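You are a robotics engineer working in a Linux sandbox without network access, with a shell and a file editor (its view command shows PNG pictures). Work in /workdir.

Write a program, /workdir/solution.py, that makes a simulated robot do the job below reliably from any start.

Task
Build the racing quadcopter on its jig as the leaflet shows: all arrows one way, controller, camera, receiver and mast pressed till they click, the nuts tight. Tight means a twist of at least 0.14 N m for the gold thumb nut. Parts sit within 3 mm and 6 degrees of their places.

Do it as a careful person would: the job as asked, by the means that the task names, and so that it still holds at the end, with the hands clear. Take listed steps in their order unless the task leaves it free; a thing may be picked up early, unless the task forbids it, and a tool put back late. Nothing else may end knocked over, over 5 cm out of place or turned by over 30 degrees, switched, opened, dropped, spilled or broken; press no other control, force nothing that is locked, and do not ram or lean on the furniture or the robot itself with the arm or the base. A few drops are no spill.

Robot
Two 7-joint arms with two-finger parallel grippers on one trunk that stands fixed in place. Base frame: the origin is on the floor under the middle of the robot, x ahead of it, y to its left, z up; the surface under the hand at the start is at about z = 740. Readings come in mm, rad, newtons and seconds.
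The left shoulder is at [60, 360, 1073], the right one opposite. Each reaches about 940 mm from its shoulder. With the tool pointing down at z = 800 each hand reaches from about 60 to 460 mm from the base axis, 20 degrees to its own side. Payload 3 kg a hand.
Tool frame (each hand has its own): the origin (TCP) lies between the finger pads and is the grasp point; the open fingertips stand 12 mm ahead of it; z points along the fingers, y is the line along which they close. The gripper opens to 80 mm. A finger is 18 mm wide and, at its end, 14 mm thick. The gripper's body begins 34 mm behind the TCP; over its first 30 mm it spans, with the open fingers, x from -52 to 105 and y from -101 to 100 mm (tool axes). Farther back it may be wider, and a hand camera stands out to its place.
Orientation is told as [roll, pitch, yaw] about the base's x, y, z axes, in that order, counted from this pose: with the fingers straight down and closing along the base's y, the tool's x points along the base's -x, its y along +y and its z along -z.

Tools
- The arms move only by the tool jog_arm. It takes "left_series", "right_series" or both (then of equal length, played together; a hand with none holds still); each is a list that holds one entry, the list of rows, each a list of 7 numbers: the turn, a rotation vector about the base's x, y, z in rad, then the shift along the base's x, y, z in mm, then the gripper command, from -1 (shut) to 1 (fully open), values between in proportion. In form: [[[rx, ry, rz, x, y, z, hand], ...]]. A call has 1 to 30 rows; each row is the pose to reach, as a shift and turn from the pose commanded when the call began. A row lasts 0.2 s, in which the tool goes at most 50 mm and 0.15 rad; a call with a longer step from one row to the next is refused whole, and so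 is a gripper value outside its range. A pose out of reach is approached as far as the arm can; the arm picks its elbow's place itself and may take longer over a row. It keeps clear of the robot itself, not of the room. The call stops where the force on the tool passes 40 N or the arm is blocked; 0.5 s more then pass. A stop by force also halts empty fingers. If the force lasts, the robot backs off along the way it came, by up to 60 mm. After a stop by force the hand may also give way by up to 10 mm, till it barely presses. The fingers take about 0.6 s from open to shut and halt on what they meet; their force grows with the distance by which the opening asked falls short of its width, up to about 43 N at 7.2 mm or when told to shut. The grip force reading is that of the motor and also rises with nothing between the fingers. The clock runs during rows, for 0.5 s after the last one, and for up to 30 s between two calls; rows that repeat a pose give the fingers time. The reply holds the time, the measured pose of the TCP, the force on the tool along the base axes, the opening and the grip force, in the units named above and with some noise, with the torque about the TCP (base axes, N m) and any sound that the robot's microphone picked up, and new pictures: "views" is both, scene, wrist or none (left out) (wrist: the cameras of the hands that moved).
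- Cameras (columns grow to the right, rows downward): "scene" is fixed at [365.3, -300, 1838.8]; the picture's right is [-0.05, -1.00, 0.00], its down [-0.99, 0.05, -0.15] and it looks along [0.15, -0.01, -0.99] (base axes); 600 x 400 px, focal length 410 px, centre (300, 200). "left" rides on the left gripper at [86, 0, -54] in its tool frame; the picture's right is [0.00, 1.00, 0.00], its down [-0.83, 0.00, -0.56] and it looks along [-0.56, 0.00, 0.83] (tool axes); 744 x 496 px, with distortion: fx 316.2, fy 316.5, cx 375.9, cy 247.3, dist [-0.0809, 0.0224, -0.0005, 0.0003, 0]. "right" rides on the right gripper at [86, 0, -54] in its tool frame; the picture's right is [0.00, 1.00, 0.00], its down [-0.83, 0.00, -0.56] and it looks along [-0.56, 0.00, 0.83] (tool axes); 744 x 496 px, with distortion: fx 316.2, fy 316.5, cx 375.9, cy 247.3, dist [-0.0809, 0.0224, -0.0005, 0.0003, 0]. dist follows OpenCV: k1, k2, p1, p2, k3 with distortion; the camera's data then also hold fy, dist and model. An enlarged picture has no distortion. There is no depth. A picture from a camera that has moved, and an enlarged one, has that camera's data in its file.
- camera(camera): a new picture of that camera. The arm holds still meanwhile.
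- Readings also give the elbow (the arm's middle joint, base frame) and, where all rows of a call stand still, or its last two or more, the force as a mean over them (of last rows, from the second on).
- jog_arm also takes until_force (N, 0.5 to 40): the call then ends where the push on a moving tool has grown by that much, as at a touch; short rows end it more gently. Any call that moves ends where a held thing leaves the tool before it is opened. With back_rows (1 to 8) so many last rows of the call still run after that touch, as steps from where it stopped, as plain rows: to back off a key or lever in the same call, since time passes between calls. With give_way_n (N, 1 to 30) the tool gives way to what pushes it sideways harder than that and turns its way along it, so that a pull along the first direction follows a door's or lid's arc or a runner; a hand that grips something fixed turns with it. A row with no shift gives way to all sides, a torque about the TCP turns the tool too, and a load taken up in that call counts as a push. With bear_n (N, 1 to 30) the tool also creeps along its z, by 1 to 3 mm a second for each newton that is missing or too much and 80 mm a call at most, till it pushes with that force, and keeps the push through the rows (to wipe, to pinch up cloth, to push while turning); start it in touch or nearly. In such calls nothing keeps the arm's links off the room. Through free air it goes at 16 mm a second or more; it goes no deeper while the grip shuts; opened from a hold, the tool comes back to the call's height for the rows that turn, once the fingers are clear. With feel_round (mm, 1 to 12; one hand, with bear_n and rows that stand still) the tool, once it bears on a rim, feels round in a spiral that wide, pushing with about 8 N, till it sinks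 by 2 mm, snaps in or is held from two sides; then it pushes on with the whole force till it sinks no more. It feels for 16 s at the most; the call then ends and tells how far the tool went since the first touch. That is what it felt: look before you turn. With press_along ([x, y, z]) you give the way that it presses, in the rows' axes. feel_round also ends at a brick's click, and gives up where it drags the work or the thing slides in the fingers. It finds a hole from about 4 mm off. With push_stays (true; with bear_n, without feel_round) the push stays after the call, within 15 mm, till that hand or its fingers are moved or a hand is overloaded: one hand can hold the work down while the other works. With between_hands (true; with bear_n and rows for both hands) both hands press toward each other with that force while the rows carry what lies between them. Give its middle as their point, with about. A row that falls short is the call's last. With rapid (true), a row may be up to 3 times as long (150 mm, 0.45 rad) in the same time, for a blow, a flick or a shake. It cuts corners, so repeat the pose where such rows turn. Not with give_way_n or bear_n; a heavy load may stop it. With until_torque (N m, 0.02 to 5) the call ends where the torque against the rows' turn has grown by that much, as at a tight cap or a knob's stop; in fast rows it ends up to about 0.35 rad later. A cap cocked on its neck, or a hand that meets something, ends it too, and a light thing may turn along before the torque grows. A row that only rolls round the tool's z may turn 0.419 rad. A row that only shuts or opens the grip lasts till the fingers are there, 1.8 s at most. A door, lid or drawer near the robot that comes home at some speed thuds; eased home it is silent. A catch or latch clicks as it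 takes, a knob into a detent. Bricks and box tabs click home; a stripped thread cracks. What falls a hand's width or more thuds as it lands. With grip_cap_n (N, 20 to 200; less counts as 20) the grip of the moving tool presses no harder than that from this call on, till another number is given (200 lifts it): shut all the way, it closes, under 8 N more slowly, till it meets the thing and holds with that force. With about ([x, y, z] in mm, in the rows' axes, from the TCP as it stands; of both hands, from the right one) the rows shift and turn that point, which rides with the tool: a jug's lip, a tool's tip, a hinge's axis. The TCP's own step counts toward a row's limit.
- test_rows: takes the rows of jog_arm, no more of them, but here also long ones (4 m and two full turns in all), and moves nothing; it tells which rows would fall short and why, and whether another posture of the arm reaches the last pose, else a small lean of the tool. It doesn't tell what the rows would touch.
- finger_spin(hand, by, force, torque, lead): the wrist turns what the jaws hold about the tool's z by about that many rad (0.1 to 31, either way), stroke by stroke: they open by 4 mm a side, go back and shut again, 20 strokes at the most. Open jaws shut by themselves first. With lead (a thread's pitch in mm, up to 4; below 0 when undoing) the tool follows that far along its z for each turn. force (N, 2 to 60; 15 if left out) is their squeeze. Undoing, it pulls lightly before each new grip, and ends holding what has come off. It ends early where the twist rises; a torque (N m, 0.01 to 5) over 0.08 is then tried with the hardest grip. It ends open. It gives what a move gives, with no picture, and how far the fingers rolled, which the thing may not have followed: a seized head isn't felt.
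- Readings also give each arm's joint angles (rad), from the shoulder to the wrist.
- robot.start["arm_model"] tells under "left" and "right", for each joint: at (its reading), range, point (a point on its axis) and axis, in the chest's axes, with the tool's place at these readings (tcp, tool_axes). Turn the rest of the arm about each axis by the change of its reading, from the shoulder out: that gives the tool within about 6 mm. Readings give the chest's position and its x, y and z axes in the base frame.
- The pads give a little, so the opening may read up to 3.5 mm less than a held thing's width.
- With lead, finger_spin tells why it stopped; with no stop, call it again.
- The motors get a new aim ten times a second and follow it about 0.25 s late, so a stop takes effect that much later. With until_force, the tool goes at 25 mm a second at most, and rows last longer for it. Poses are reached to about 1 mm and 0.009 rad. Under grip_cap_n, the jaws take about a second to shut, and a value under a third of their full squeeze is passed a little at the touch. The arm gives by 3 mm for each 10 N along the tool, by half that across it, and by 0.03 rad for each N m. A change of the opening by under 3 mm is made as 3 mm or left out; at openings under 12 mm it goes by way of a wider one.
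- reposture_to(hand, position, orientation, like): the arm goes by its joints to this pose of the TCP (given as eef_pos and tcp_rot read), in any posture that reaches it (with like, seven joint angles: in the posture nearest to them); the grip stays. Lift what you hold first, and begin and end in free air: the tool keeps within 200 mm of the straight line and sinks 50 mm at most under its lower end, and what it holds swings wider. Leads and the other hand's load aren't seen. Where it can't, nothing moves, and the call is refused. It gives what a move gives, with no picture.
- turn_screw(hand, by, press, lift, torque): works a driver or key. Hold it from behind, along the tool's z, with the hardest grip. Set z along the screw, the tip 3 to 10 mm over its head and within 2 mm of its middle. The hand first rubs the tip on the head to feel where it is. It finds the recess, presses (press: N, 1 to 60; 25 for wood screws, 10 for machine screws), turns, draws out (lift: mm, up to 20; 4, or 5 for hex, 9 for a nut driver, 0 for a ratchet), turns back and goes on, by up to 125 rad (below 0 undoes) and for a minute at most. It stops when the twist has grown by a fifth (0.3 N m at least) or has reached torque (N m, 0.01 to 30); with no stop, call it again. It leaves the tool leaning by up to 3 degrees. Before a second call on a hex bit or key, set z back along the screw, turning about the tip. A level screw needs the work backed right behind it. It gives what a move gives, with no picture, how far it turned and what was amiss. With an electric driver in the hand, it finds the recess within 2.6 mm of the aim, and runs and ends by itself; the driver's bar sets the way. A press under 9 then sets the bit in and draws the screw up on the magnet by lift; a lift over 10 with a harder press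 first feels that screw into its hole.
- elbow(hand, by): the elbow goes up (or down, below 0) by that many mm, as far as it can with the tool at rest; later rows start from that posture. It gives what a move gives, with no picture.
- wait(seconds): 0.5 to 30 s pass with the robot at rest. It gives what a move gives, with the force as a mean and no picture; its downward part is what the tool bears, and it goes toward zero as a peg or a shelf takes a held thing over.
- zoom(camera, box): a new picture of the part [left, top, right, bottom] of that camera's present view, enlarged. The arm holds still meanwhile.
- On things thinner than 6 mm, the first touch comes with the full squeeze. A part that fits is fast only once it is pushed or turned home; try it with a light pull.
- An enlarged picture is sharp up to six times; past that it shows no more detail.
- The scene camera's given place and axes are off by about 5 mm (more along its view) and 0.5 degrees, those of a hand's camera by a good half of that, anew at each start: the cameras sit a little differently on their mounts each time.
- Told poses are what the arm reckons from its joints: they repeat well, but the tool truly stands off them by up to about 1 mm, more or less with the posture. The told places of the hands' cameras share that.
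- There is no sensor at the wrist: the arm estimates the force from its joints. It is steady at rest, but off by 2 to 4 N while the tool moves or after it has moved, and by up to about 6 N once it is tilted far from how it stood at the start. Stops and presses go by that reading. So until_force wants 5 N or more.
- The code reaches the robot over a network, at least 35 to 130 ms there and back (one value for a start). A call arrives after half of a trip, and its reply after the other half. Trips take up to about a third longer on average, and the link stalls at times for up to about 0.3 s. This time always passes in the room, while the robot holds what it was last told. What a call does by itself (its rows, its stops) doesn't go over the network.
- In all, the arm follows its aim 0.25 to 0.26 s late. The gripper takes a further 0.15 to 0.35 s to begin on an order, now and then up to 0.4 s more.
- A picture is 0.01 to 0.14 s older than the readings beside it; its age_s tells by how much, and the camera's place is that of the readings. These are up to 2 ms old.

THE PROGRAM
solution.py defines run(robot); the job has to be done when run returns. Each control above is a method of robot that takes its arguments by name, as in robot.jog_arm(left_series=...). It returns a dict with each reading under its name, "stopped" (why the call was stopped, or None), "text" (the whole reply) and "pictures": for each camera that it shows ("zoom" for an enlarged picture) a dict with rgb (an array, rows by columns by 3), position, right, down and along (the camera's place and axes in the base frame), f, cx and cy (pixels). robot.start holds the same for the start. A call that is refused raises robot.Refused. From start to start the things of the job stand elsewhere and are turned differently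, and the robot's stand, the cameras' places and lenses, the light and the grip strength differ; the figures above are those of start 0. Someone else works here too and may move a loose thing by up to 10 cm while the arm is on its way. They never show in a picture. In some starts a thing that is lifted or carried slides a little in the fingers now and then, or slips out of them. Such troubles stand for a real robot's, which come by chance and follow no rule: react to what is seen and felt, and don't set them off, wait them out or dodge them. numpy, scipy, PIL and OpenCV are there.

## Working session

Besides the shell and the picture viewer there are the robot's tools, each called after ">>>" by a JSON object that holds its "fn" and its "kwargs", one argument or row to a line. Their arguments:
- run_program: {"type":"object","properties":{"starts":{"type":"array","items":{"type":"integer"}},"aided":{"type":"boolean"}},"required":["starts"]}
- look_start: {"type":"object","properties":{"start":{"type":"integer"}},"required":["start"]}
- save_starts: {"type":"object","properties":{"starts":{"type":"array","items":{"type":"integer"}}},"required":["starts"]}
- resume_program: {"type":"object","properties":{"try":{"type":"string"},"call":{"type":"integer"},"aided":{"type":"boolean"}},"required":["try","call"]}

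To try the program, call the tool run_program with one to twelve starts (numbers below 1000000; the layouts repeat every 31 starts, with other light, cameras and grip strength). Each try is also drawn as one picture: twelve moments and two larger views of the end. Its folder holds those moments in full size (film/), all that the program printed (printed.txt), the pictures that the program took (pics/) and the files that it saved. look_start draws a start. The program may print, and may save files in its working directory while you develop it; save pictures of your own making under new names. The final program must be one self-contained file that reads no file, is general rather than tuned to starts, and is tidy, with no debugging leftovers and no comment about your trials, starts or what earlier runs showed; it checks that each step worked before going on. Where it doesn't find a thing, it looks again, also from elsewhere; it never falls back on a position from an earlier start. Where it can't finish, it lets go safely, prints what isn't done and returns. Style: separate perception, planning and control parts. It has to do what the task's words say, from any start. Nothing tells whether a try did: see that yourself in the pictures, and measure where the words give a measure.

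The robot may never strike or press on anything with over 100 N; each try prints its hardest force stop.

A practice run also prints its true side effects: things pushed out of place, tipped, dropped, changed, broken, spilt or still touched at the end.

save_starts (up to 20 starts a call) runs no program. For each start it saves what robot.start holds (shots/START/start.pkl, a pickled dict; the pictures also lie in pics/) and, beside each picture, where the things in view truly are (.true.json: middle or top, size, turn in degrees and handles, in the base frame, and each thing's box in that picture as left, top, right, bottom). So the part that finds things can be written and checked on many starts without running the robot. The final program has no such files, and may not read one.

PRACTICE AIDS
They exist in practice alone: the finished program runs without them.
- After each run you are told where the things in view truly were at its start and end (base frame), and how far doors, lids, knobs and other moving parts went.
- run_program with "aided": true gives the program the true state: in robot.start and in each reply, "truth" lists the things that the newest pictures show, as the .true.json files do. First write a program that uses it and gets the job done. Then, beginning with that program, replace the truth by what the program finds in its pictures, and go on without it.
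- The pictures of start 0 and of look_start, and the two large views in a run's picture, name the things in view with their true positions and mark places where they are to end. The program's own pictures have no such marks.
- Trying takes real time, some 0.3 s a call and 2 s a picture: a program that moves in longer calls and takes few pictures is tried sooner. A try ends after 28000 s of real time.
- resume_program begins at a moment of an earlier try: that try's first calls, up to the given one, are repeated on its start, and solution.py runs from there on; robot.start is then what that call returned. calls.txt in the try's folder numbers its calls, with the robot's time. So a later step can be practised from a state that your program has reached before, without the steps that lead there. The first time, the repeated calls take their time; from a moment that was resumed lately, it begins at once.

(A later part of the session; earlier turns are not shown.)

```bash
cd /workdir && cat src/i_grasp.py
```

```text
# =====================================================================================
# Planning, part 3: grasps, ways to let go, and strokes that draw a far part nearer
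# =====================================================================================

Grasp = namedtuple("Grasp", "pose opening pinch firm roomy cost")
Release = namedtuple("Release", "turns cost pose rest")
Stroke = namedtuple("Stroke", "start pull cost")
LEANS = np.array([0, 15, -15, 28, -26, -34, 40, 49, 55]) * DEG  # about the closing line; above zero the camera goes up
LEAN_AT_RELEASE = {"standoff": 9 * DEG, "mast": 9 * DEG, "nut": 15 * DEG, "camera": 20 * DEG, "receiver": 20 * DEG,
                   "controller": 30 * DEG, "power board": 30 * DEG}
HOES = ("orange arm", "white arm")
STROKE_TURNS, STROKE_SLOPES = range(-45, 46, 5), np.array([38, 32, 26, 21, 17]) * DEG
EASY_STRETCH = 688.0


def strain(stretch):
    return max(0.0, stretch - EASY_STRETCH) / 10


def tool_frame(across, ahead):
    pose = np.eye(4)
    ahead = unit(ahead - (ahead @ across) * across)
    pose[:3, :3] = np.c_[cross(across, ahead), across, ahead]
    return pose


def pinch_poses(pose, pinch):
    """Each way to set the fingers at this pinch of a part: the tool's pose, its lean, whether it is square on, and
    the slope of the line between the two faces."""
    point, upright = apply(pose, pinch.point), pose[2, 2] > 0.85
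    lines = np.outer((1, -1), unit(np.array(pinch.axis, float))) if pinch.axis else at_height(circle(0, 0, 1, 24), 0)
    for across in lines @ pose[:3, :3].T:
        if abs(across[2]) > (0.45 if pinch.axis or upright else 0.14):
            continue
        if upright:
            yield shift(*point) @ tool_frame(across, -pose[:3, 2]) @ shift(z=pinch.sink - 12), 0.0, True, across[2]
        for closing in [unit(across * [1, 1, 0])] * int(abs(across[2]) < 0.27) + [across] * int(abs(across[2]) > 0.14):
            for lean in LEANS[int(pose[2, 2] > 0.9995):]:
                inset = shift(4.5 * np.clip(lean / 0.5, -1, 1), 0, pinch.sink * (1 - 0.3 * abs(lean)) - 12)
                yield shift(*point) @ tool_frame(closing, -UP) @ turn(y=lean) @ inset, lean, False, across[2]


def skew_pinches(thing):
    """Pinches along level lines: across a motor arm's bar, or any way through a small part that isn't round from above.

    A finger is kept from between the receiver's antennas, where it would stick.
    """
    if "plate" in thing.kind or thing.kind in ROUND and abs(thing.pose[2, 2]) > 0.7:
        return []
    middles = [np.r_[thing.shape.solids[0].middle[:2], thing.shape.middle[2]]]
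    lines, pinches = at_height(circle(0, 0, 1, 24)[:12], 0), []
    if thing.kind in HOES:
        middles, lines = np.array([(x, 0, 4) for x in range(0, 105, 8)]), [unit(cross(UP, thing.pose[:3, 0]))]
    for middle, line in itertools.product(middles, lines):
        along, aside = np.array([line, cross(UP, line)]) @ thing.pose[:3, :3]
        points = part_points(thing.kind) - middle
        extent = points[np.abs(points @ aside) < 11] @ along
        point = middle + along * (extent.max() + extent.min()) / 2
        cost = 2.5 + (thing.kind in HOES) * abs(middle[0] - 48) / 25
        if thing.kind != "receiver" or abs(along[0]) < 0.6:
            pinches.append(Pinch(tuple(point), tuple(along), np.ptp(extent), 5, 0.8, cost, True))
    return pinches


def grasps(world, thing, things, pinches):
    """The grasps at these pinches of a part at which the hand touches none of these things, cheapest first."""
    found, spare = [], 0 if "plate" in thing.kind else 1
    for pinch in pinches:
        options = list(pinch_poses(thing.pose, pinch))
        if not options:
            continue
        poses = np.array([option[0] for option in options])
        slants = np.array([option[3] for option in options]) - poses[:, 2, 1]
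        limit = (apply(thing.pose, pinch.point)[2] - placed(poses, PAD[PAD[:, 1] == 0])[..., 2].min(1)
                 - np.abs(slants) * pinch.width / 2 - pinch.least + 1e-6)
        misses = world.misses_at(thing, pinch)
        shut = np.max([finger_rise(world, poses, width, things) + spare for width in [pinch.width] + [0] * pinch.skew]
                      + [palm_rise(world, poses, things + [thing])], axis=0)
        todo = np.flatnonzero(shut < limit)
        for play, price in ((13, 0.0), (7.5, 0.5)):
            opening = min(pinch.width + play, FULLY_OPEN)
            if not len(todo):
                break
            rise = np.maximum(shut[todo], finger_rise(world, poses[todo], opening, things + [thing]) + spare).clip(0)
            fits = rise < limit[todo]
            chosen, rise, todo = todo[fits], rise[fits], todo[~fits]
            if not len(chosen):
                continue
            final = poses[chosen].copy()
            final[:, 2, 3] += rise
            palm = placed(final, PALM_POINTS[::3])
            roomy = palm_rise(world, final, things, ROOMY) < 0
            price = price + 0.5 * (finger_rise(world, final, opening, things, WIDE) > 1) + 0.5 * ~roomy
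            price = price + 1.5 * ((world.clutter_at(palm) > palm[..., 2]).sum(1) > 2)
            for pose, index, room, extra in zip(final, chosen, roomy, price + rise / 8 + 1.5 * misses):
                _, lean, square, _ = options[index]
                firm = square and pinch.cost < 1 and misses < 2
                found.append(Grasp(pose, opening, pinch, firm, room, pinch.cost + abs(lean) * 1.5 + extra))
    return sorted(found, key=lambda grasp: grasp.cost)


def load_of(thing, tool, pinch):
    """The load as the fingers leave it when they shut at that pinch: square between their pads."""
    hold = inverse(tool) @ thing.pose
    point = apply(hold, pinch.point)
    if pinch.axis:
        line = hold[:3, :3] @ unit(np.array(pinch.axis, float))
        spin = cross(line * np.sign(line[1]), ACROSS) * ([0, 0, 1] if "plate" in thing.kind else 1)
    else:
        spin = cross(hold[:3, 2], hold[:3, 2] * [1, 0, 1])
    hold = shift(*point * [1, 0, 1]) @ turn(*spin) @ shift(*-point) @ hold
    if thing.kind == "standoff" and hold[2, 2] > 0:  # its two ends are alike
        hold = hold @ shift(z=30) @ turn(x=np.pi)
    return Load(thing, hold, pinch)


def seat_options(world, seat, load):
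    """The ways to bring a part to its seat, as (cost, tool pose, opening at which to let go), cheapest first."""
    spins = np.linspace(0, 2 * np.pi, 24, endpoint=False) if seat.kind in ROUND else [0]
    poses = np.array([world.jig.pose @ seat.pose @ turn(z=spin) @ inverse(load.hold) for spin in spins])
    things, width = world.fixed() + world.to_come(seat), load.pinch.width
    shut, options = hand_rise(world, poses, width, things), {}
    for play, price in ((5, 1.0), (8, 0.4), (13, 0.0)):
        opening = min(width + play, FULLY_OPEN)
        rise = np.maximum(shut, finger_rise(world, poses, opening, things))
        price = price + 0.5 * (finger_rise(world, poses, opening, things, WIDE) > 0.5)
        options.update({k: (price[k], poses[k], opening) for k in np.flatnonzero(rise < 0.6)})
    return sorted(options.values(), key=lambda option: option[0])


@functools.cache
def turns_to_upright(kind):
    """For each rest of a part, how many times it has to be set down anew until it stands upright."""
    ups = [rest[2, :3] for rest in rests(kind)]
    lines = [unit(np.array(pinch.axis or ALONG, float)) for pinch in PINCHES[kind]]
    counts = [0] + [4] * (len(ups) - 1)
    for _, (a, b) in itertools.product(range(3), itertools.permutations(range(len(ups)), 2)):
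        if ups[a] @ ups[b] > -0.3 and any(abs(line @ ups[a]) < 0.3 and abs(line @ ups[b]) < 0.3 for line in lines):
            counts[a] = min(counts[a], counts[b] + 1)
    return counts


def to_topple(load):
    """Whether the load is a motor arm that lies upside down, which no pinch can turn onto its side."""
    return load.pinch.skew and load.thing.kind in HOES and load.thing.pose[2, 2] < -0.5


def opening_for(load):
    return min(load.pinch.width + 9 + 15 * to_topple(load), FULLY_OPEN)


def releases(level, load):
    """The ways to set the load down at the origin of a bare table, best first.

    A skew load keeps its side down. Failing that it is put down aslant, like a propped plate, to settle by itself.
    """
    kind, shape, found, lay = load.thing.kind, load.thing.shape, [], rest_of(load.thing.kind, load.thing.pose)
    attitudes = [(rest, 0, 0) for number, rest in enumerate(rests(kind)) if number == lay or not load.pinch.skew]
    attitudes += [(grounded(shape, load.thing.pose), 0, 4)] * (load.pinch.skew or kind in PROPPED)
    if to_topple(load):
        attitudes = [(grounded(shape, load.thing.pose @ turn(x=0.42 * way)), way, 0) for way in (1, -1)]
    hand = np.vstack([finger_points(opening_for(load))[::2], PALM_POINTS[::3]])
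    margins = np.where(hand[:, 2] < -33, 3.0, 0.2)
    for rest, roll, price in attitudes:
        if kind in ROUND and rest_of(kind, rest):
            down = inverse(load.hold)[:2, 2]
            rest = rest @ turn(z=np.arctan2(-rest[2, 1], -rest[2, 0]) - np.arctan2(down[1], down[0]))
        tool = rest @ inverse(load.hold)
        if abs(tool[2, 1]) > 0.45:
            continue
        for lean in np.arange(0, LEAN_AT_RELEASE.get(kind, 6 * DEG) + 1e-6, 3 * DEG):
            pose = turn(*tool[:3, 1] * lean * np.sign(cross(tool[:3, 2], -UP) @ tool[:3, 1])) @ rest
            pose = raised(pose, -lowest(shape, pose))
            drop = max(0.0, (margins - apply(pose @ inverse(load.hold), hand)[:, 2]).max())
            if drop < (2.5 if shape.radius < 50 else 7) and (pose @ inverse(load.hold))[2, 2] < -0.35:
                end = laid_flat(kind, rest @ turn(x=roll), level, 1e4 * UP)
                found.append(Release(turns_to_upright(kind)[rest_of(kind, end)], price + 4 * lean + drop / 3,
                                     raised(pose, level + drop), end))
                break
    return sorted(found, key=lambda release: release[:2])


def free_spots(world, thing, shoulders, avoid):
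    """Places on the bare table, within easy reach from these shoulders, that have room for a part; best first."""
    jig, pitch = world.jig.middle, 5.0
    places = np.stack(np.mgrid[jig[0] - 340:jig[0] + 150:pitch, jig[1] - 420:jig[1] + 520:pitch], -1)
    taken = world.heights(places, WIDE, world.others(thing)) > world.level + 1
    taken |= world.clutter_at(places) > world.level + 1
    taken |= (np.abs(places - jig[:2]) < np.abs(world.jig.high - jig)[:2] + 15).all(-1)
    room = distance_transform_edt(np.pad(~taken, 1))[1:-1, 1:-1] * pitch
    reach = np.array([norm(places - shoulder[:2]) for shoulder in shoulders])
    cost = (-np.minimum(room - 0.8 * thing.shape.radius, 40) / 12
            + np.maximum(reach.max(0) - 660, 0) / 30 + np.maximum(420 - reach.min(0), 0) / 30
            + norm(places - thing.middle[:2]) / 600 + norm(places - jig[:2]) / 400)
    for out, distance in world.walls:
        cost += np.maximum(130 - distance + places @ out[:2], 0) / 30
    for other in avoid:
        cost += np.maximum(150 + thing.shape.radius / 2 - norm(places - other.middle[:2]), 0) / 15
    cost[(room < min(thing.shape.radius, 34) + 4) | (reach.max(0) > 780)] = np.inf
    spots = []
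    while len(spots) < 16 and np.isfinite(cost.min()):
        spots.append(places[np.unravel_index(cost.argmin(), cost.shape)])
        cost[norm(places - spots[-1]) < 35] = np.inf
    return spots


def is_hoe(load):
    """Whether a motor arm is held by its motor so that its bar slopes away from the hand."""
    bar = -load.hold[:3, 0]
    return load.thing.kind in HOES and bar[2] > 0.4 and abs(bar[1]) < 0.55 and inverse(load.hold)[0, 3] > 80


@functools.cache
def hoe_loads():
    """The best ways of holding a motor arm to draw things with."""
    hoe = Thing(HOES[0], np.eye(4), 0.0)
    poses = [pose for pose, lean, _, _ in pinch_poses(hoe.pose, MOTOR_PINCH) if round(lean / DEG) in (-34, 49, 55)]
    return list(filter(is_hoe, (load_of(hoe, pose, MOTOR_PINCH) for pose in poses)))


def hoe_poses(target, bearing):
    """Poses of a motor arm whose end dips behind a part, for a pull about that way: (cost, pose, turn from there)."""
    points, tip = apply(target.pose, part_points(target.kind)), SHAPES[HOES[0]].corners[:, 0].min()
    aims = [apply(target.pose, pinch.point) for pinch in PINCHES[target.kind] if pinch.cost < 1]
    offsets = (0, 9, -9) if 25 < target.shape.radius < 50 else (0,)
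    for aim, aside, offset in itertools.product(aims[:3 if target.shape.radius > 50 else 1], STROKE_TURNS, offsets):
        frame = flat(*aim[:2], target.low[2], bearing + aside * DEG) @ shift(y=offset)
        band = apply(inverse(frame), points)
        band = band[np.abs(band[:, 1]) < 9]
        top = band[:, 2].max()
        heights = {max(top - dip, min(2.5, top / 2)) for dip in (4, 9, 50)}
        for slope, height in itertools.product(STROKE_SLOPES, heights):
            behind = (band[:, 0] - np.maximum(band[:, 2] + 2 - height, 0) / np.tan(slope)).min() - 2.5
            cost = abs(aside) / 40 + abs(offset) / 18 - 3 * slope + 8 / max(top - height, 3)
            yield cost, frame @ shift(behind, 0, height) @ turn(y=-slope) @ shift(-tip), aside


def strokes(world, load, target, arm, things):
    """The ways to lower the bar's end behind a far part and to draw that toward the arm's shoulder, cheapest first."""
    bearing, points = np.arctan2(*(arm.shoulder - target.middle)[1::-1]), apply(target.pose, part_points(target.kind))
    bar, distances, pulls, options = apply(load.hold, part_points(load.thing.kind)), np.arange(8, 121, 8), {}, []
    for aside in STROKE_TURNS:
        way = turn(z=bearing + aside * DEG)[:3, 0]
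        track = points[:, :2] + distances[:, None, None] * way[:2]
        free = world.heights(track, WIDE, things).max(1) < target.low[2] + 2
        pulls[aside] = way * (distances[np.cumprod(free) > 0].max(initial=6) - 6)
    for cost, pose, aside in hoe_poses(target, bearing):
        start = pose @ inverse(load.hold)
        stretch = arm.stretch(start)
        for veer in {0, np.clip(aside, -20, 20)} if stretch < WRIST_REACH else ():
            pull = pulls[aside - veer]
            if norm(pull) > 35:
                options.append(Stroke(start, pull, cost + strain(stretch) + abs(veer) / 30 - norm(pull) / 40))

    def clear(tools):
        return ((hand_rise(world, tools, load.pinch.width, things, WIDE) < -2)
                & (world.rise(placed(tools, bar), WIDE, things) < -1))

    options.sort(key=lambda stroke: stroke.cost)
    for batch in (options[first:first + 40] for first in range(0, len(options), 40)):
        for start, pull, cost in itertools.compress(batch, clear(np.array([stroke.start for stroke in batch]))):
            pull = pull * np.cumprod(clear(np.array([shift(*pull * k / 11) @ start for k in range(1, 12)]))).sum() / 11
            if norm(pull) > 35 and hand_rise(world, start[None], load.pinch.width, [target], WIDE)[0] < -2:
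                yield Stroke(start, pull, cost)
```

```bash
cd /workdir && ls runs/040_start274 runs/040_start274/film | head -40; ls runs/041_start273; cat dev.py | head -120
```

```text
runs/040_start274:
calls.txt
film
film.png
pics
printed.txt
solution.py

runs/040_start274/film:
00_0s.png
01_57s.png
02_90s.png
03_142s.png
04_222s.png
05_342s.png
06_470s.png
07_643s.png
08_794s.png
09_1044s.png
10_1251s.png
11_1629s.png
calls.txt
calls_log.txt
film
film.png
log.txt
pics
printed.txt
solution.py
v001.pkl
v002.pkl
v003.pkl
v004.pkl
v005.pkl
v006.pkl
v007.pkl
v008.pkl
v009.pkl
v010.pkl
v011.pkl
v012.pkl
v013.pkl
v014.pkl
v015.pkl
v016.pkl
v017.pkl
v018.pkl
v019.pkl
v020.pkl
v021.pkl
v022.pkl
v023.pkl
v024.pkl
v025.pkl
v026.pkl
v027.pkl
v028.pkl
v029.pkl
v030.pkl
v031.pkl
v032.pkl
v033.pkl
v034.pkl
v035.pkl
world.pkl
import glob,pickle,time,sys
sys.path.insert(0,'/workdir')
for f_ in sorted(glob.glob('/workdir/src/[a-y]_*.py')): exec(compile(open(f_).read(),f_,'exec'))
np.set_printoptions(suppress=True,precision=2,linewidth=170)
import devlog; log=devlog.Log(); LIMIT=99
cv2.setNumThreads(1)
def inject(first,last,p=1.0,near=130):
    """drop each of the parts for seats first..last once, near the build"""
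    import os
    rng=np.random.default_rng(int(os.getcwd().split('start')[-1])+int(os.getcwd().split('runs/')[-1][:3])); done=set(); plain=Hand.reposture
    def reposture(h,pose,joints):
        w=log.world; k=20-len(w.open_seats())
        if h.load and first<=k<=last and k not in done and h.load.thing.kind==SEATS[k].kind and norm((pose[:3,3]-w.jig.middle)[:2])<near:
            way=np.linspace(h.joints,joints,30); P=h.arm.forward(way)[0]; ok=np.flatnonzero(norm((P[:,:3,3]-w.jig.middle)[:,:2])<near)
            done.add(k)
            if len(ok) and rng.random()<p:
                i=rng.choice(ok); plain(h,P[i],way[i]); load,h.load=h.load,None; h.grip(min(80,load.pinch.width+14)); h.hold_still(3); log.say('inject',load.thing.kind,h.pose[:3,3].round()); raise Dropped
        return plain(h,pose,joints)
    Hand.reposture=reposture
_Job=Job; HIGH=True
class Proxy:
    def __init__(s,r): s.r=r
    def __getattr__(s,k):
        a=getattr(s.r,k)
        if k not in('camera','zoom'): return a
        def f(**kw):
            x=a(**kw); log.seen=x.get('truth'); return x
        return f
Job=lambda robot:_Job(Proxy(robot))
def inject2(seats,tilt=0.6,spread=70):
    """toss each of the parts for these seats once over the build"""
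    import os
    rng=np.random.default_rng(int(os.getcwd().split('start')[-1])+1000*int(os.getcwd().split('runs/')[-1][:3])); done=set(); plain=Handler.fit
    def fit(s,h,seat):
        w=s.world; k=20-len(w.open_seats())
        if k in seats and k not in done:
            done.add(k); pl=s.rig.planners[h.side]
            for _ in range(12):
                tool=turn(*rng.uniform(-tilt,tilt,2)*[.7,1],0)@turn(z=rng.uniform(-1,1))@h.pose
                mid=apply(tool@h.load.hold,h.load.thing.shape.middle)
                tool=shift(*(w.jig.middle+[*rng.uniform(-spread,spread,2),30]-mid))@tool
                tool=pl.hover(tool,h.width+16,h.load,0)
                if HIGH: tool=raised(tool,max(0,w.level+92-tool[2,3]))
                if pl.reaches(tool) and s.rig.travel(h,tool):
                    load,h.load=h.load,None; h.opening=min(80,load.pinch.width+14)
                    a=rng.uniform(0,6.28); h.jog([np.r_[8*np.cos(a)*j,8*np.sin(a)*j,j,0,0,0] for j in range(1,6)]); h.hold_still(3)
                    log.say('inject',load.thing.kind,h.pose[:3,3].round()); raise Dropped
        return plain(s,h,seat)
    Handler.fit=fit
```

```bash
cd /workdir && cat src/j_tactics.py src/k_hand.py
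```

```text
# =====================================================================================
# Planning, part 4: what to do next with a part.
# A goal is what the part is wanted for: a seat to fill, or a far part to draw nearer with it.
# =====================================================================================

Move = namedtuple("Move", "side grasp direct")  # direct: in this grasp the part can serve its goal at once


def turn_between(start, end):
    return norm(step_between(start, end)[3:])


class Tactics:
    def __init__(self, world, planners):
        self.world, self.planners, self.verdicts = world, planners, {}

    def nearest_side(self, thing):
        return min(self.planners, key=lambda side: norm(thing.middle - self.planners[side].arm.shoulder))

    def side_for(self, goal):
        return self.nearest_side(goal) if isinstance(goal, Thing) else "right"

    def last_seat(self, thing):
        return self.world.open_seats(thing.kind)[-1]

    def strain(self, side, pose):
        return strain(self.planners[side].arm.stretch(pose))

    def easy(self, side, grasp):
        return grasp.roomy and self.strain(side, grasp.pose) == 0 and not (grasp.pinch.skew and grasp.pinch.cost > 3)

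    def can_take(self, side, grasp):
        """Whether the arm gets to the grasp, to the place above it, and to the place from which it looks at it."""
        planner = self.planners[side]
        if not planner.reaches(grasp.pose):
            return False
        poses = planner.viewpoint(grasp.pose), planner.hover(grasp.pose, FULLY_OPEN, None)
        return poses[0] is not None and planner.reaches(*poses, grasp.pose)

    def all_grasps(self, thing, things):
        """Pairs of side and grasp that are not plainly too far; the skew ones come last."""
        for pinches in (PINCHES[thing.kind], skew_pinches(thing)):
            for grasp, side in itertools.product(grasps(self.world, thing, things, pinches), ("right", "left")):
                if self.planners[side].arm.stretch(grasp.pose) < WRIST_REACH:
                    yield side, grasp

    def seat_poses(self, seat, load, start):
        """The (tool pose, opening to let go) pairs with which the right hand can seat the load, best first."""
        options = seat_options(self.world, seat, load)
        options.sort(key=lambda option: option[0] + 0.1 * turn_between(start, option[1])
                     + 0.15 * abs(heading_of(option[1])))
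        return ((pose, opening) for _, pose, opening in options if self.planners["right"].reaches(pose))

    def strokes(self, target, load, things):
        """The strokes on a far part that the nearer arm can make with this load, best first."""
        planner = self.planners[self.nearest_side(target)]
        for start, pull, cost in itertools.islice(strokes(self.world, load, target, planner.arm, things), 40):
            if planner.reaches(start, raised(start, 40)):
                pulls = (pull, pull * min(1, 45 / norm(pull)))
                yield from itertools.islice(
                    (Stroke(start, pull, cost) for pull in pulls if planner.reaches(start, shift(*pull) @ start)), 1)

    def least_stroke_cost(self, target):
        """What the best stroke on a far part would cost, however the motor arm had to be held for it."""
        middles = [thing.middle for thing in [target] + self.world.loose() if thing.kind not in HOES]
        case = "stroke", len(self.world.fixed()), *np.round(np.ravel(middles) / 4)
        if case not in self.verdicts:
            things = self.world.others(target, *self.world.loose(*HOES))
            firsts = [next(self.strokes(target, load, things), None) for load in hoe_loads()]
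            self.verdicts[case] = min((stroke.cost for stroke in firsts if stroke), default=np.inf)
        return self.verdicts[case]

    def serves(self, thing, grasp, goal):
        load = load_of(thing, grasp.pose, grasp.pinch)
        if isinstance(goal, Thing):
            stroke = is_hoe(load) and next(self.strokes(goal, load, self.world.others(thing, goal)), None)
            return stroke and stroke.cost < self.least_stroke_cost(goal) + 1.5
        return grasp.firm and any(self.seat_poses(goal, load, grasp.pose))

    def first_release(self, thing, grasp):
        load = load_of(thing, grasp.pose, grasp.pinch)
        return next(iter(releases(self.world.level, load)), None)

    def promising(self, thing, goal, things):
        """Whether a part that lay there could next be used for the goal, or at least be turned toward upright."""
        side, turns = self.side_for(goal), turns_to_upright(thing.kind)[rest_of(thing.kind, thing.pose)]
        for grasp in grasps(self.world, thing, things, PINCHES[thing.kind]):
            if self.easy(side, grasp):
                release = turns and self.first_release(thing, grasp)
                useful = release and release.turns < turns if turns else self.serves(thing, grasp, goal)
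                if useful and self.can_take(side, grasp):
                    return True
        return False

    def set_downs(self, side, load, start, goal, avoid=(), picky=True):
        """Tool poses at which to let go of the load, each with the part's pose then; if picky, nearer its goal."""
        world, thing, planner = self.world, load.thing, self.planners[side]
        things = world.others(thing)
        later = things + ([] if isinstance(goal, Thing) else world.to_come(goal))
        spots = free_spots(world, thing, [planner.arm.shoulder, self.planners[self.side_for(goal)].arm.shoulder], avoid)
        for release, spot in itertools.product(releases(world.level, load)[:2], spots):
            ahead = heading_of(start) - heading_of(release.pose @ inverse(load.hold))
            frames = np.array([flat(*spot, 0, ahead + k * np.pi / 6) for k in sorted(range(-6, 6), key=abs)])
            tools = frames @ release.pose @ inverse(load.hold)
            points = placed(frames @ release.rest, part_points(thing.kind))
            free = world.heights(points[..., :2], ROOMY, things).max(1) < world.level + 1
            free &= (world.clutter_at(points) > world.level + 1).mean(1) < 0.1
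            free &= hand_rise(world, tools, opening_for(load), things, WIDE) < 0.6
            usable = ((tool, frame @ release.rest) for frame, tool in zip(frames[free], tools[free])
                      if self.strain(side, tool) == 0 and planner.reaches(tool, raised(tool, 80))
                      and (not picky or self.promising(Thing(thing.kind, frame @ release.rest, 2.0), goal, later)))
            yield from itertools.islice(usable, 2)

    def ways_to_be_rid_of(self, side, load, start, goal, avoid):
        """Set-downs that bring the load nearer to its goal, then any others, and last the place that it came from."""
        for picky in (True, False):
            yield from itertools.islice(self.set_downs(side, load, start, goal, avoid, picky), 4)
        tool = load.thing.pose @ inverse(load.hold)
        rise = max(0.0, hand_rise(self.world, tool[None], load.pinch.width, self.world.others(load.thing))[0])
        if rise < 6:
            yield raised(tool, rise), load.thing.pose

    def direct_moves(self, thing, goal, start):
        side, options = self.side_for(goal), grasps(self.world, thing, self.world.others(thing), PINCHES[thing.kind])
        for grasp in sorted(options, key=lambda grasp: self.effort(side, grasp, start)):
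            if self.strain(side, grasp.pose) < 3 and self.serves(thing, grasp, goal) and self.can_take(side, grasp):
                yield Move(side, grasp, True)

    def effort(self, side, grasp, start):
        return (grasp.cost + 0.25 * turn_between(start, grasp.pose) + 0.1 * abs(heading_of(grasp.pose))
                + self.strain(side, grasp.pose) + (side == "left") * (0.3 + max(0.0, -grasp.pose[1, 3]) / 150))

    def moves(self, thing, goal, at_once, starts):
        """The ways to take a part with the hands that stand at these starts, best first."""
        if at_once and self.side_for(goal) in starts:
            yield from self.direct_moves(thing, goal, starts[self.side_for(goal)])
        ranked = []
        for side, grasp in self.all_grasps(thing, self.world.others(thing)):
            release = side in starts and self.first_release(thing, grasp)
            if release:
                ranked.append((10 * release.turns + release.cost + self.effort(side, grasp, starts[side]), side, grasp))
        reachable = (entry for entry in sorted(ranked, key=lambda entry: entry[0]) if self.can_take(*entry[1:]))
        for _, side, grasp in itertools.islice(reachable, 12):
            load = load_of(thing, grasp.pose, grasp.pinch)
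            if any(self.set_downs(side, load, grasp.pose, goal)):
                yield Move(side, grasp, False)

    def awkward(self, thing):
        """Whether a part would be hard to take, if it stayed where it is until its turn."""
        place = thing.kind, *np.round(thing.middle / 4)
        if place not in self.verdicts:
            later = self.world.fixed() + self.world.to_come(self.last_seat(thing))
            self.verdicts[place] = not any(self.easy(side, grasp) and self.can_take(side, grasp)
                                           for side, grasp in self.all_grasps(thing, later))
        return self.verdicts[place]

    def fewest_in_the_way(self, thing, ways):
        """The loose parts that block that one of the ways which has the fewest; a way is a test for one part."""
        near = [other for other in self.world.loose() if other is not thing and norm(other.middle - thing.middle) < 330]
        blockers = ([other for other in near if blocks(other)] for blocks in itertools.islice(ways, 25))
        return min(blockers, key=len, default=None)

    def pinch_blockers(self, thing):
        """The loose parts that keep the hands from a part; None if no hand would reach it even without them."""
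        return self.fewest_in_the_way(thing, (
            lambda other, grasp=grasp: hand_rise(self.world, grasp.pose[None], grasp.opening, [other])[0] > 0.05
            for side, grasp in self.all_grasps(thing, self.world.fixed()) if self.can_take(side, grasp)))

    def stroke_blockers(self, target):
        """The loose parts that are in the way of drawing a far part nearer; None if it cannot be done anyhow."""
        def blocks(other, stroke, load):
            shares = np.linspace(0, min(1, 70 / norm(stroke.pull)), 8)[:, None, None]
            bar = apply(load.hold, part_points(load.thing.kind))
            hand = np.vstack([bar, finger_points(load.pinch.width), PALM_POINTS])
            outline = at_height(apply(target.pose, part_points(target.kind))[:, :2], target.low[2] + 4)
            points = np.vstack([outline, apply(stroke.start, hand)]) + shares * stroke.pull
            return (other.heights(points, WIDE + 2) > points[..., 2] - 3).any()

        options = [(stroke, load) for load in hoe_loads()
                   for stroke in itertools.islice(self.strokes(target, load, self.world.fixed()), 3)]
        options.sort(key=lambda option: option[0].cost)
        ways = (functools.partial(blocks, stroke=stroke, load=load) for stroke, load in options)
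        return self.fewest_in_the_way(target, ways)
# =====================================================================================
# Control, part 1: an arm with its gripper and camera
# =====================================================================================

GRIP_CAP = 60.0  # above the full squeeze; it only makes the fingers shut more gently


def camera_pose(picture):
    pose = shift(*picture["position"])
    axes = np.array([picture["right"], picture["down"], picture["along"]]).T
    pose[:3, :3] = Rotation.from_matrix(axes).as_matrix()
    return pose


class Dropped(Exception):
    """The part has left the fingers."""


class Hand:
    """Moves count from the measured pose, so that each one also makes up for what the one before fell short."""

    def __init__(self, robot, side):
        self.robot, self.side, self.arm = robot, side, Arm(robot.start, side)
        self.opening, self.load, self.least_width, self.sounds = FULLY_OPEN, None, 0.0, ""
        self.read(robot.start)
        picture = robot.start["pictures"][side]
        self.mount = inverse(self.pose) @ camera_pose(picture)
        self.lens, self.neutral = View(picture, np.eye(4)), table_colour([picture["rgb"]])

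    def read(self, reply):
        def reading(name):
            return np.array(reply[f"{self.side}_{name}"], float)

        self.pose = np.eye(4)
        self.pose[:3, :3] = Rotation.from_euler("xyz", reading("tcp_rot")).as_matrix() @ TOOL_DOWN[:3, :3]
        self.pose[:3, 3] = reading("eef_pos")
        self.joints, self.width = reading("joint angles"), float(reading("width"))
        self.force = reading("force")  #dev
        self.stopped, self.sounds = reply["stopped"], self.sounds + str(reply.get("heard") or "")
        log.reply(self, reply)  #dev
        if self.load and self.width < self.least_width:
            raise Dropped

    def use(self, tool, **arguments):
        self.read(getattr(self.robot, tool)(hand=self.side, **arguments))

    def jog(self, steps, **options):
        """One call with these steps (a shift, then a turn) from the present aim. Returns why it stopped, or None."""
        grip = float(np.clip(2 * self.opening / FULLY_OPEN - 1, -1, 1))
        rows = [[float(number) for number in (*step[3:], *step[:3], grip)] for step in steps]
        log.call(self, rows, options)  #dev
        self.read(self.robot.jog_arm(**{f"{self.side}_series": [rows]}, **options))
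        return self.stopped

    def follow(self, poses, **options):
        """Goes through the poses. Returns why it did not get to the last one, or None."""
        poses = list(poses)
        while poses:
            poses = subdivided(self.pose, poses[0]) + poses[1:]
            steps = [step_between(self.pose, pose) for pose in poses[:30]]
            steps = list(itertools.takewhile(lambda step: norm(step[3:]) < 2.9, steps))
            if self.jog(steps, **options):
                return self.stopped
            miss, poses = step_between(self.pose, poses[len(steps) - 1]), poses[len(steps):]
            if norm(miss[:3]) > 15 or norm(miss[3:]) > 0.12:
                return "the arm fell short"
        return None

    def swing(self, pose, joints):
        """Goes by the joints to a pose and posture. Returns why it stopped, or None.

        With a load it goes in stages, as the arm would choose another posture to keep that from tilting on a long way.
        """
        stages = 1 + int(np.abs(joints - self.joints).max() / 1.0) * bool(self.load)
        way = np.linspace(self.joints, joints, stages + 1)[1:]
        return next(filter(None, map(self.reposture, [*self.arm.forward(way)[0][:-1], pose], way)), None)

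    def reposture(self, pose, joints):
        orientation = Rotation.from_matrix((pose @ TOOL_DOWN)[:3, :3]).as_euler("xyz")
        try:
            log.call(self, [np.r_[pose[:3, 3], joints]], "swing")  #dev
            self.use("reposture_to", position=pose[:3, 3].tolist(), orientation=orientation.tolist(),
                     like=joints.tolist())
        except self.robot.Refused:
            log.say("refused", self.side, self.pose[:3, 3].round(), pose[:3, 3].round())  #dev
            way = np.linspace(self.joints, joints, 3 + int(np.abs(joints - self.joints).max() / 0.06))
            return self.follow([*self.arm.forward(way[1:-1])[0], pose])
        return self.stopped or ("the arm fell short" if norm((pose - self.pose)[:3, 3]) > 15 else None)

    def go(self, pose, **options):
        return self.follow(leg(self.pose, pose), **options)

    def creep(self, pose, stride, **options):
        """Goes straight to the pose in rows of about that length."""
        step = step_between(self.pose, pose)
        count = int(np.clip(np.ceil(max(norm(step[:3]) / stride, norm(step[3:]) / 0.05)), 1, 30))
        return self.jog([step * (k + 1) / count for k in range(count)], **options)

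    def hold_still(self, rows=1):
        self.jog(np.zeros((rows, 6)))

    def touch(self, pose, stride, force, near):
        """Creeps toward the pose till the hand meets something, and returns whether it did.

        The force reading wanders, so a stop that is not near the height expected counts only if it comes twice.
        """
        for _ in range(4):
            height = self.pose[2, 3]
            if not self.creep(pose, stride, until_force=force):
                return False
            if self.pose[2, 3] < near or self.pose[2, 3] > height - 0.4:
                break
        return True

    def grip(self, opening):
        """Moves the fingers; a stop by force halts them, so the order is then given again."""
        self.opening = opening
        for _ in range(3):
            if not self.jog(np.zeros((1, 6)), grip_cap_n=GRIP_CAP):
                break

    def look(self, around=None):
        """A picture; enlarged to show these points, if any are given."""
        camera = self.pose @ self.mount
        if around is None:
            picture = self.robot.camera(camera=self.side)["pictures"][self.side]
        else:
            pixels = np.clip(self.lens.pixels(apply(inverse(camera), around)), 0, self.lens.size)
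            share = np.clip((np.ptp(pixels, axis=0) / self.lens.size).max(), 1 / 6, 0.999)
            half = share * self.lens.size / 2
            middle = np.clip((pixels.min(0) + pixels.max(0)) / 2, half, self.lens.size - half)
            edges = np.r_[middle - half, middle + half].tolist()
            picture = self.robot.zoom(camera=self.side, box=edges)["pictures"]["zoom"]
        view = View(picture, camera, [(hand_shape(round(self.width)), self.pose)], self.neutral)
        log.view(self, view, picture)  #dev
        return view
```

```bash
cd /workdir && cat src/m_job.py
```

```text
# =====================================================================================
# Control, part 3: handling one part
# =====================================================================================

NUT_TORQUE, NUT_LEAD, SPINS = 0.22, 0.8, 4
NUT_GRIP = 15.5  # how high over a nut's underside the tool stands to spin it
STANDS_PROUD = {None: 2.0, "click": 3.5, "thread": 6.2}  # how high over its seat a part may come to rest, by fastening
NUDGES = (0.0, 0.0, 0.015, -0.015)  # how far the part is turned from where it seems to fit, at each try


class Handler:
    def __init__(self, rig, scout, tactics):
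        self.rig, self.scout, self.tactics, self.world = rig, scout, tactics, scout.world

    def approach(self, thing, goal, at_once):
        """Brings a hand to where it sees the part from close by, and returns it; None if there is no way to take it."""
        starts = {side: hand.pose for side, hand in self.rig.hands.items()}
        for side, grasp, _ in itertools.islice(self.tactics.moves(thing, goal, at_once, starts), 6):
            viewpoint = self.rig.planners[side].viewpoint(grasp.pose)
            if self.rig.travel(self.rig.hands[side], viewpoint, grasp.pose):
                return self.rig.hands[side]
        return None

    def take(self, hand, thing, goal, at_once):
        """Picks up the part in front of the hand. Returns the move that it made, or None if the hand is still empty."""
        if not self.scout.inspect(hand, thing):
            log.say("not there", thing.kind, thing.middle.round())  #dev
            return self.scout.find_again(thing, thing.middle)
        for move in itertools.islice(self.tactics.moves(thing, goal, at_once, {hand.side: hand.pose}), 6):
            above = self.rig.planners[hand.side].hover(move.grasp.pose, FULLY_OPEN, None)
            if self.rig.travel(hand, above, move.grasp.pose):
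                log("take", thing.kind, hand.side, "direct" if move.direct else "skew" if move.grasp.pinch.skew else "relay", np.round(move.grasp.pinch.point), round(move.grasp.cost, 2), move.grasp.pose[:3, 3], round(np.arcsin(move.grasp.pose[2, 0]) / DEG), round(heading_of(move.grasp.pose) / DEG), round(hand.arm.stretch(move.grasp.pose)))  #dev
                self.world.misses.append((thing.kind, move.grasp.pinch, thing.middle))
                if self.pinch(hand, thing, move.grasp):
                    self.world.misses.clear()
                    hand.creep(raised(hand.pose, 12), 4)
                    self.rig.lift_clear(hand, 20)
                    self.scout.measure_load(hand)
                    return move
                hand.go(raised(hand.pose, above[2, 3] - hand.pose[2, 3]))
                return self.scout.take_stock([hand.look()])
        return None

    def pinch(self, hand, thing, grasp):
        """Lowers the fingers round the part and shuts them. Returns whether they hold it."""
        height, pinch = grasp.pose[2, 3], grasp.pinch
        feel = ("plate" in thing.kind
                and finger_rise(self.world, grasp.pose[None], grasp.opening, self.world.others(thing))[0] > -1.5)
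        hand.grip(grasp.opening)
        if (hand.touch(raised(grasp.pose, 3), 5, 9, 0)
                or hand.touch(raised(grasp.pose, -4 * feel), 1.0, 5, height + 1.5)):
            if hand.pose[2, 3] > height + 2 + 1.5 * feel:
                log.say("bumped", thing.kind, (hand.pose - grasp.pose)[:3, 3])  #dev
                return False
            hand.creep(raised(hand.pose, 1.1), 2)
        elif feel:
            hand.creep(grasp.pose, 2)
        load = load_of(thing, hand.pose, pinch)
        hand.grip(0.0)
        log("gripped", hand.width, round(pinch.width, 1))  #dev
        thinnest = 1 if thing.kind in HOES else 7  # a part in a skew pinch may turn its thin side to the pads
        least = thinnest if pinch.skew else max(1, pinch.width - 4.5)
        if not least < hand.width < pinch.width + 2.5 + 6 * pinch.skew:
            log.say("missed", thing.kind, hand.width)  #dev
            hand.grip(grasp.opening)
            return False
        hand.load, hand.least_width = load, thinnest if pinch.skew else max(1, hand.width - 4.5)
        return True

    def let_go(self, hand, thing, opening, pose, doubt):
        hand.load = None
        hand.grip(opening)
        thing.put(pose, doubt)
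        hand.creep(raised(hand.pose, 10), 4)
        self.rig.lift_clear(hand)

    def carry(self, hand, plan):
        """Takes the load above the first tool pose of a plan that the arm gets to, and returns the plan's entry.

        An entry is (tool pose, least height above it, anything else, later tool poses).
        The plan is made anew if the part slides.
        """
        for _ in range(4):
            for entry in itertools.islice(plan(), 10):
                above = self.rig.planners[hand.side].hover(entry[0], hand.width + 1.5, hand.load, entry[1])
                if self.rig.travel(hand, above, entry[0], *entry[3:]):
                    break
            else:
                return None
            hold = hand.load.hold
            if self.scout.measure_load(hand):
                return entry[0], entry[0] @ hold, entry[2]
        return None

    def set_down(self, hand, goal, avoid=()):
        """Puts the load on a free spot of the table."""
        def plan():
            ways = self.tactics.ways_to_be_rid_of(hand.side, hand.load, hand.pose, goal, avoid)
            return ((tool, 10, pose) for tool, pose in ways)

        thing, entry = hand.load.thing, self.carry(hand, plan)
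        if entry is None:
            raise Unfinished(f"there is no place to set the {thing.kind} down")
        tool, planned, rest = entry
        log("set down", thing.kind, rest[:3, 3], round(np.arcsin(tool[2, 0]) / DEG), round(heading_of(tool) / DEG))  #dev
        sunk = lowest(thing.shape, planned) - lowest(thing.shape, tool @ hand.load.hold)
        floor = tool[2, 3] + sunk
        if not hand.touch(raised(tool, sunk + 3), 4, 7, 0):
            hand.touch(raised(tool, sunk - 0.4), 1.2, 6, floor + 1.5)
        load = hand.load
        self.let_go(hand, thing, opening_for(load), rest, 2.0)
        if load.pinch.skew:
            self.scout.find_again(thing, thing.middle)

    def draw_near(self, hand, target):
        """Draws a far part toward the robot with the end of the motor arm in the hand."""
        things = self.world.others(target, hand.load.thing)
        entry = self.carry(hand, lambda: ((stroke.start, 25, stroke.pull, shift(*stroke.pull) @ stroke.start)
                                          for stroke in self.tactics.strokes(target, hand.load, things)))
        if entry:
            _, hoe, pull = entry
            tool = hoe @ inverse(hand.load.hold)
            log("stroke", target.kind, target.middle.round(), pull.round(), round(np.arcsin(hoe[2, 0]) / DEG), round(hand.arm.stretch(tool)))  #dev
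            hand.creep(raised(tool, 15), 5)
            if hand.touch(tool, 3, 6, 0):
                tool = raised(tool, hand.pose[2, 3] - tool[2, 3] + 1.5)
            hand.creep(shift(*pull) @ tool, 6, until_force=12)
            target.put(shift(*(hand.pose - tool)[:2, 3]) @ target.pose, 10.0)
            hand.creep(shift(*-6 * unit(pull) + 12 * UP) @ hand.pose, 4)
        self.set_down(hand, self.tactics.last_seat(hand.load.thing), [target])
        if entry:
            self.scout.find_again(target, target.middle)

    def line_up(self, hand, seat, tool):
        """Measures the load and the build in one picture from just over the pins. Returns the tool's pose to seat."""
        shape = hand.load.thing.shape
        hand.creep(raised(tool, seat.entry + 6), 5, until_force=9)
        hand.hold_still()
        corners, home = shape.corners * 1.15, self.world.jig.pose @ seat.pose
        view = hand.look(np.vstack([apply(hand.pose @ hand.load.hold, corners), apply(home, corners),
                                    apply(home, box(-35, 35, -35, 35, 0, 0))]))
        self.scout.measure_load(hand, view)
        home = build_fit(self.world, view.behind([(shape, hand.pose @ hand.load.hold)])).pose @ seat.pose
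        if seat.kind in ROUND:
            home = home @ turn(z=wrap(heading_of(hand.pose) - heading_of(home @ inverse(hand.load.hold))))
        return home @ inverse(hand.load.hold)

    def lower(self, hand, seat, tool, feel):
        """Lowers the load over its pins, feeling round for them if allowed. Returns whether it went down."""
        proud = tool[2, 3] + STANDS_PROUD[seat.fastening]
        for height in (4.0, 2.2, 0.8):
            hand.creep(raised(tool, seat.entry + height), 3)
        hand.sounds = ""
        if not hand.touch(raised(tool, seat.entry - 4), 1.0, 6, proud):
            hand.touch(raised(tool, -2.5), 3, 9, proud)
        elif feel and hand.pose[2, 3] > proud:
            hand.jog(np.zeros((2, 6)), bear_n=9, feel_round=3)
            log.say("felt", seat.kind, (hand.pose - tool)[:3, 3], hand.stopped)  #dev
            if norm((hand.pose - tool)[:2, 3]) > 4.5:  # it slid off beside the pins
                return False
            tool[:2, 3] = hand.pose[:2, 3]
        log("  down", step_between(tool, hand.pose) * [1, 1, 1, 57, 57, 57], hand.force)  #dev
        return hand.pose[2, 3] < proud

    def press_home(self, hand, tool):
        """Presses the load, harder each time, and returns whether it clicked."""
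        for force in (27, 31, 34):
            if not hand.sounds:
                hand.creep(raised(tool, -14), 1.5, until_force=force)
                log("  pressed", step_between(tool, hand.pose) * [1, 1, 1, 57, 57, 57], hand.force, hand.sounds)  #dev
        return bool(hand.sounds)

    def tighten(self, hand, opening, home):
        """Lets the nut go on its stud, centres the fingers on it and runs it down. Returns whether it stayed on.

        The hand never lifts a nut that it has spun, as the whole build would come along.
        """
        load, hand.load = hand.load, None
        x, y, height = (hand.pose @ load.hold)[:3, 3]
        tool = flat(x, y, height + NUT_GRIP, heading_of(hand.pose)) @ TOOL_DOWN
        for _ in range(3):
            hand.grip(opening)
            hand.creep(tool, 3)
            hand.grip(0.0)
            log("  nut", hand.width, hand.pose[:3, 3] - home[:3, 3])  #dev
            if abs(hand.width - load.pinch.width) > 3.5:
                return False
            for _ in range(SPINS):
                hand.use("finger_spin", by=25, force=15, torque=NUT_TORQUE, lead=NUT_LEAD)
                log("  spun", hand.pose[:3, 3] - home[:3, 3], hand.stopped)  #dev
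                if hand.stopped:
                    break
            if SPINS < 3: return True  #dev
            if "torque asked for" in (hand.stopped or ""):
                return True
            log.say("not tight", hand.stopped)  #dev
            tool[2, 3] = np.clip(hand.pose[2, 3], home[2, 3] + NUT_GRIP, height + NUT_GRIP)
        print("A nut may not be tight.")
        return True

    def leave_on_seat(self, hand, seat, opening):
        """Lets go of a part that has gone down its pins, and makes sure that it sits there."""
        thing, home = hand.load.thing, self.world.jig.pose @ seat.pose
        seated = seat.fastening != "thread" or self.tighten(hand, opening, home)
        self.let_go(hand, thing, opening, home, 0.0)
        if seated and (seat.fastening or self.scout.finds_seated(hand, seat)):
            thing.seat = seat
            log("SEATED", seat.kind)  #dev
        else:
            log.say("not seated", seat.kind)  #dev
            self.scout.find_again(thing, thing.middle)

    def fit(self, hand, seat):
        """Brings the load over its pins, lowers it onto them and makes it fast.

        If that fails, the load is set aside and the build is looked over.
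        """
        world, thing, planner = self.world, hand.load.thing, self.rig.planners[hand.side]
        for tool, opening in itertools.islice(self.tactics.seat_poses(seat, hand.load, hand.pose), 6):
            above = planner.hover(raised(tool, seat.entry), hand.width + 1.5, hand.load)
            if self.rig.travel(hand, above, tool):
                break
        else:
            return self.set_down(hand, seat)
        home = world.jig.pose @ seat.pose
        for number, nudge in enumerate(NUDGES):
            tool = moved(self.line_up(hand, seat, tool), [0, 0, 0, 0, 0, nudge])
            seated = shift(*(home - tool @ hand.load.hold)[:3, 3]) @ tool
            if hand.load.pinch.skew or hand_rise(world, seated[None], opening, world.others(thing))[0] > 2:
                log.say("slid too far", seat.kind)  #dev
                break
            if self.lower(hand, seat, tool, number > 0) and (seat.fastening != "click" or self.press_home(hand, tool)):
                return self.leave_on_seat(hand, seat, opening)
            log.say("no entry", seat.kind, round(hand.pose[2, 3] - tool[2, 3], 1))  #dev
            hand.creep(raised(hand.pose, tool[2, 3] + seat.entry + 4 - hand.pose[2, 3]), 4)
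        self.rig.lift_clear(hand, 10)
        self.set_down(hand, seat)
        return self.scout.take_stock(self.scout.look_at(home[:3, 3]))


# =====================================================================================
# Control, part 4: the order of work
# =====================================================================================

TABLE_LEVEL = 740.0  # roughly; the jig's pictures tell it better


class Job:
    def __init__(self, robot):
        self.world = World(TABLE_LEVEL)
        log.world = self.world  #dev
        self.rig = Rig(robot, self.world)
        self.scout, self.tactics = Scout(self.rig, self.world), Tactics(self.world, self.rig.planners)
        self.handler = Handler(self.rig, self.scout, self.tactics)
        self.tidied, self.tried = Counter(), Counter()

    def advance(self, thing, goal, at_once, waiting=()):
        """One step toward using a part for its goal or, if not at once, toward having it ready on a free spot.

        Waiting are the parts for whose sake this is done. Returns whether there was anything that could be done.
        """
        cover = [other for other in self.world.loose() if other not in (thing, *waiting) and other.lies_on(thing)]
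        hand = None if cover else self.handler.approach(thing, goal, at_once)
        if hand is None:
            return self.make_way(thing, cover, (*waiting, thing))
        place = thing.middle
        try:
            move = self.handler.take(hand, thing, goal, at_once)
            if move and move.direct:
                (self.handler.draw_near if isinstance(goal, Thing) else self.handler.fit)(hand, goal)
            elif move:
                self.handler.set_down(hand, goal, waiting)
        except Dropped:
            log.say("dropped", thing.kind, hand.pose[:3, 3].round())  #dev
            hand.load = None
            self.scout.find_again(thing, np.r_[hand.pose[:2, 3], self.world.level])
        if "plate" in thing.kind and self.scout.missing_kinds():
            self.scout.take_stock(self.scout.look_at(place))
        return True

    def move_aside(self, blockers, waiting):
        return any(self.advance(other, self.tactics.last_seat(other), False, waiting)
                   for other in sorted(blockers or [], key=lambda other: other.middle[0]) if other not in waiting)

    def make_way(self, thing, cover, waiting):
        """One step toward getting at a part: moves another aside, looks again, or draws it nearer with a motor arm."""
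        tactics, hoes = self.tactics, [hoe for hoe in self.world.loose(*HOES) if hoe not in waiting]
        log("blocked", thing.kind, thing.middle.round(), [other.kind for other in waiting])  #dev
        if len(waiting) > 4:
            return False
        if self.move_aside(cover or tactics.pinch_blockers(thing), waiting):
            return True
        if thing.doubt > SECOND_LOOK:
            self.scout.review(thing)
            return True
        blockers = tactics.stroke_blockers(thing) if hoes and not cover else None
        log("  stroke blockers", blockers and [other.kind for other in blockers])  #dev
        if blockers is None:
            return False
        if self.move_aside(blockers, waiting):
            return True
        if np.isinf(tactics.least_stroke_cost(thing)):
            return False
        start = self.rig.hands[tactics.nearest_side(thing)].pose
        hoes.sort(key=lambda hoe: norm(hoe.middle - thing.middle) + 500 * tactics.awkward(hoe)
                  - 1000 * any(tactics.direct_moves(hoe, thing, start)))
        return any(self.advance(hoe, thing, True, waiting) for hoe in hoes)

    def tidy(self, seat):
        """Moves those parts to free spots that lie on the jig, or that would be hard to take at their turn."""
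        stuck = []
        while True:
            things = [thing for thing in self.world.loose()
                      if thing not in stuck and self.tidied[thing.kind] < 6 + 3 * KIT[thing.kind]
                      and (thing.reaches_over(self.world.jig) and thing.kind != seat.kind
                           or self.tactics.awkward(thing))]
            if not things:
                return
            thing = min(things, key=lambda thing: thing.middle[0])
            log("tidy", thing.kind, thing.middle.round())  #dev
            if self.advance(thing, self.tactics.last_seat(thing), False):
                self.tidied[thing.kind] += 1
            else:
                stuck.append(thing)

    def work_on(self, seat):
        """One step toward filling the first open seat, unless it turns out that an earlier one is open again."""
        self.tidy(seat)
        if not self.world.loose(seat.kind):
            self.scout.search(seat.kind)
        if self.world.open_seats()[0] is not seat:
            return
        home, things = (self.world.jig.pose @ seat.pose)[:3, 3], self.world.loose(seat.kind)
        if not things:
            raise Unfinished(f"no {seat.kind} is to be seen")
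        things.sort(key=lambda thing: norm(thing.middle - home) + 60 * self.tried[thing])
        self.tried[things[0]] += 1
        if not any(self.advance(thing, seat, True) for thing in things):
            raise Unfinished(f"the {seat.kind} cannot be reached")

    def build(self):
        """Fills the seats in their order."""
        steps = Counter()
        while seats := self.world.open_seats():
            if len(SEATS) - len(seats) >= LIMIT: break  #dev
            steps[len(seats)] += 1
            if steps[len(seats)] > 16:
                raise Unfinished(f"the {seats[0].kind} does not go onto its place")
            self.work_on(seats[0])

    def withdraw(self):
        """Lowers whatever a hand still holds until it meets something, lets go, and parks the hand."""
        hand = self.rig.working
        if hand and hand.load:
            load, hand.load = hand.load, None
            hand.touch(raised(hand.pose, self.world.level - hand.pose[2, 3]), 6, 6, 0)
            hand.grip(opening_for(load))
        with contextlib.suppress(Unfinished):
            self.rig.park()


def run(robot):
    job = Job(robot)
    try:
        job.scout.survey()
        job.build()
    except Unfinished as trouble:
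        print(f"Stopped: {trouble}. Not fitted: {', '.join(seat.kind for seat in job.world.open_seats())}.")
    job.withdraw()
```

```bash
cd /workdir && python3 -c "
from PIL import Image
im=Image.open('runs/040_start274/film.png'); print(im.size)
"; cat runs/040_start2*/printed.txt | head -30
```

```text
(1280, 1000)
Stopped: the bottom plate cannot be reached. Not fitted: bottom plate, orange arm, orange arm, white arm, white arm, deck plate, power board, controller, receiver, camera, standoff, standoff, standoff, standoff, top plate, nut, nut, nut, nut, mast.
```

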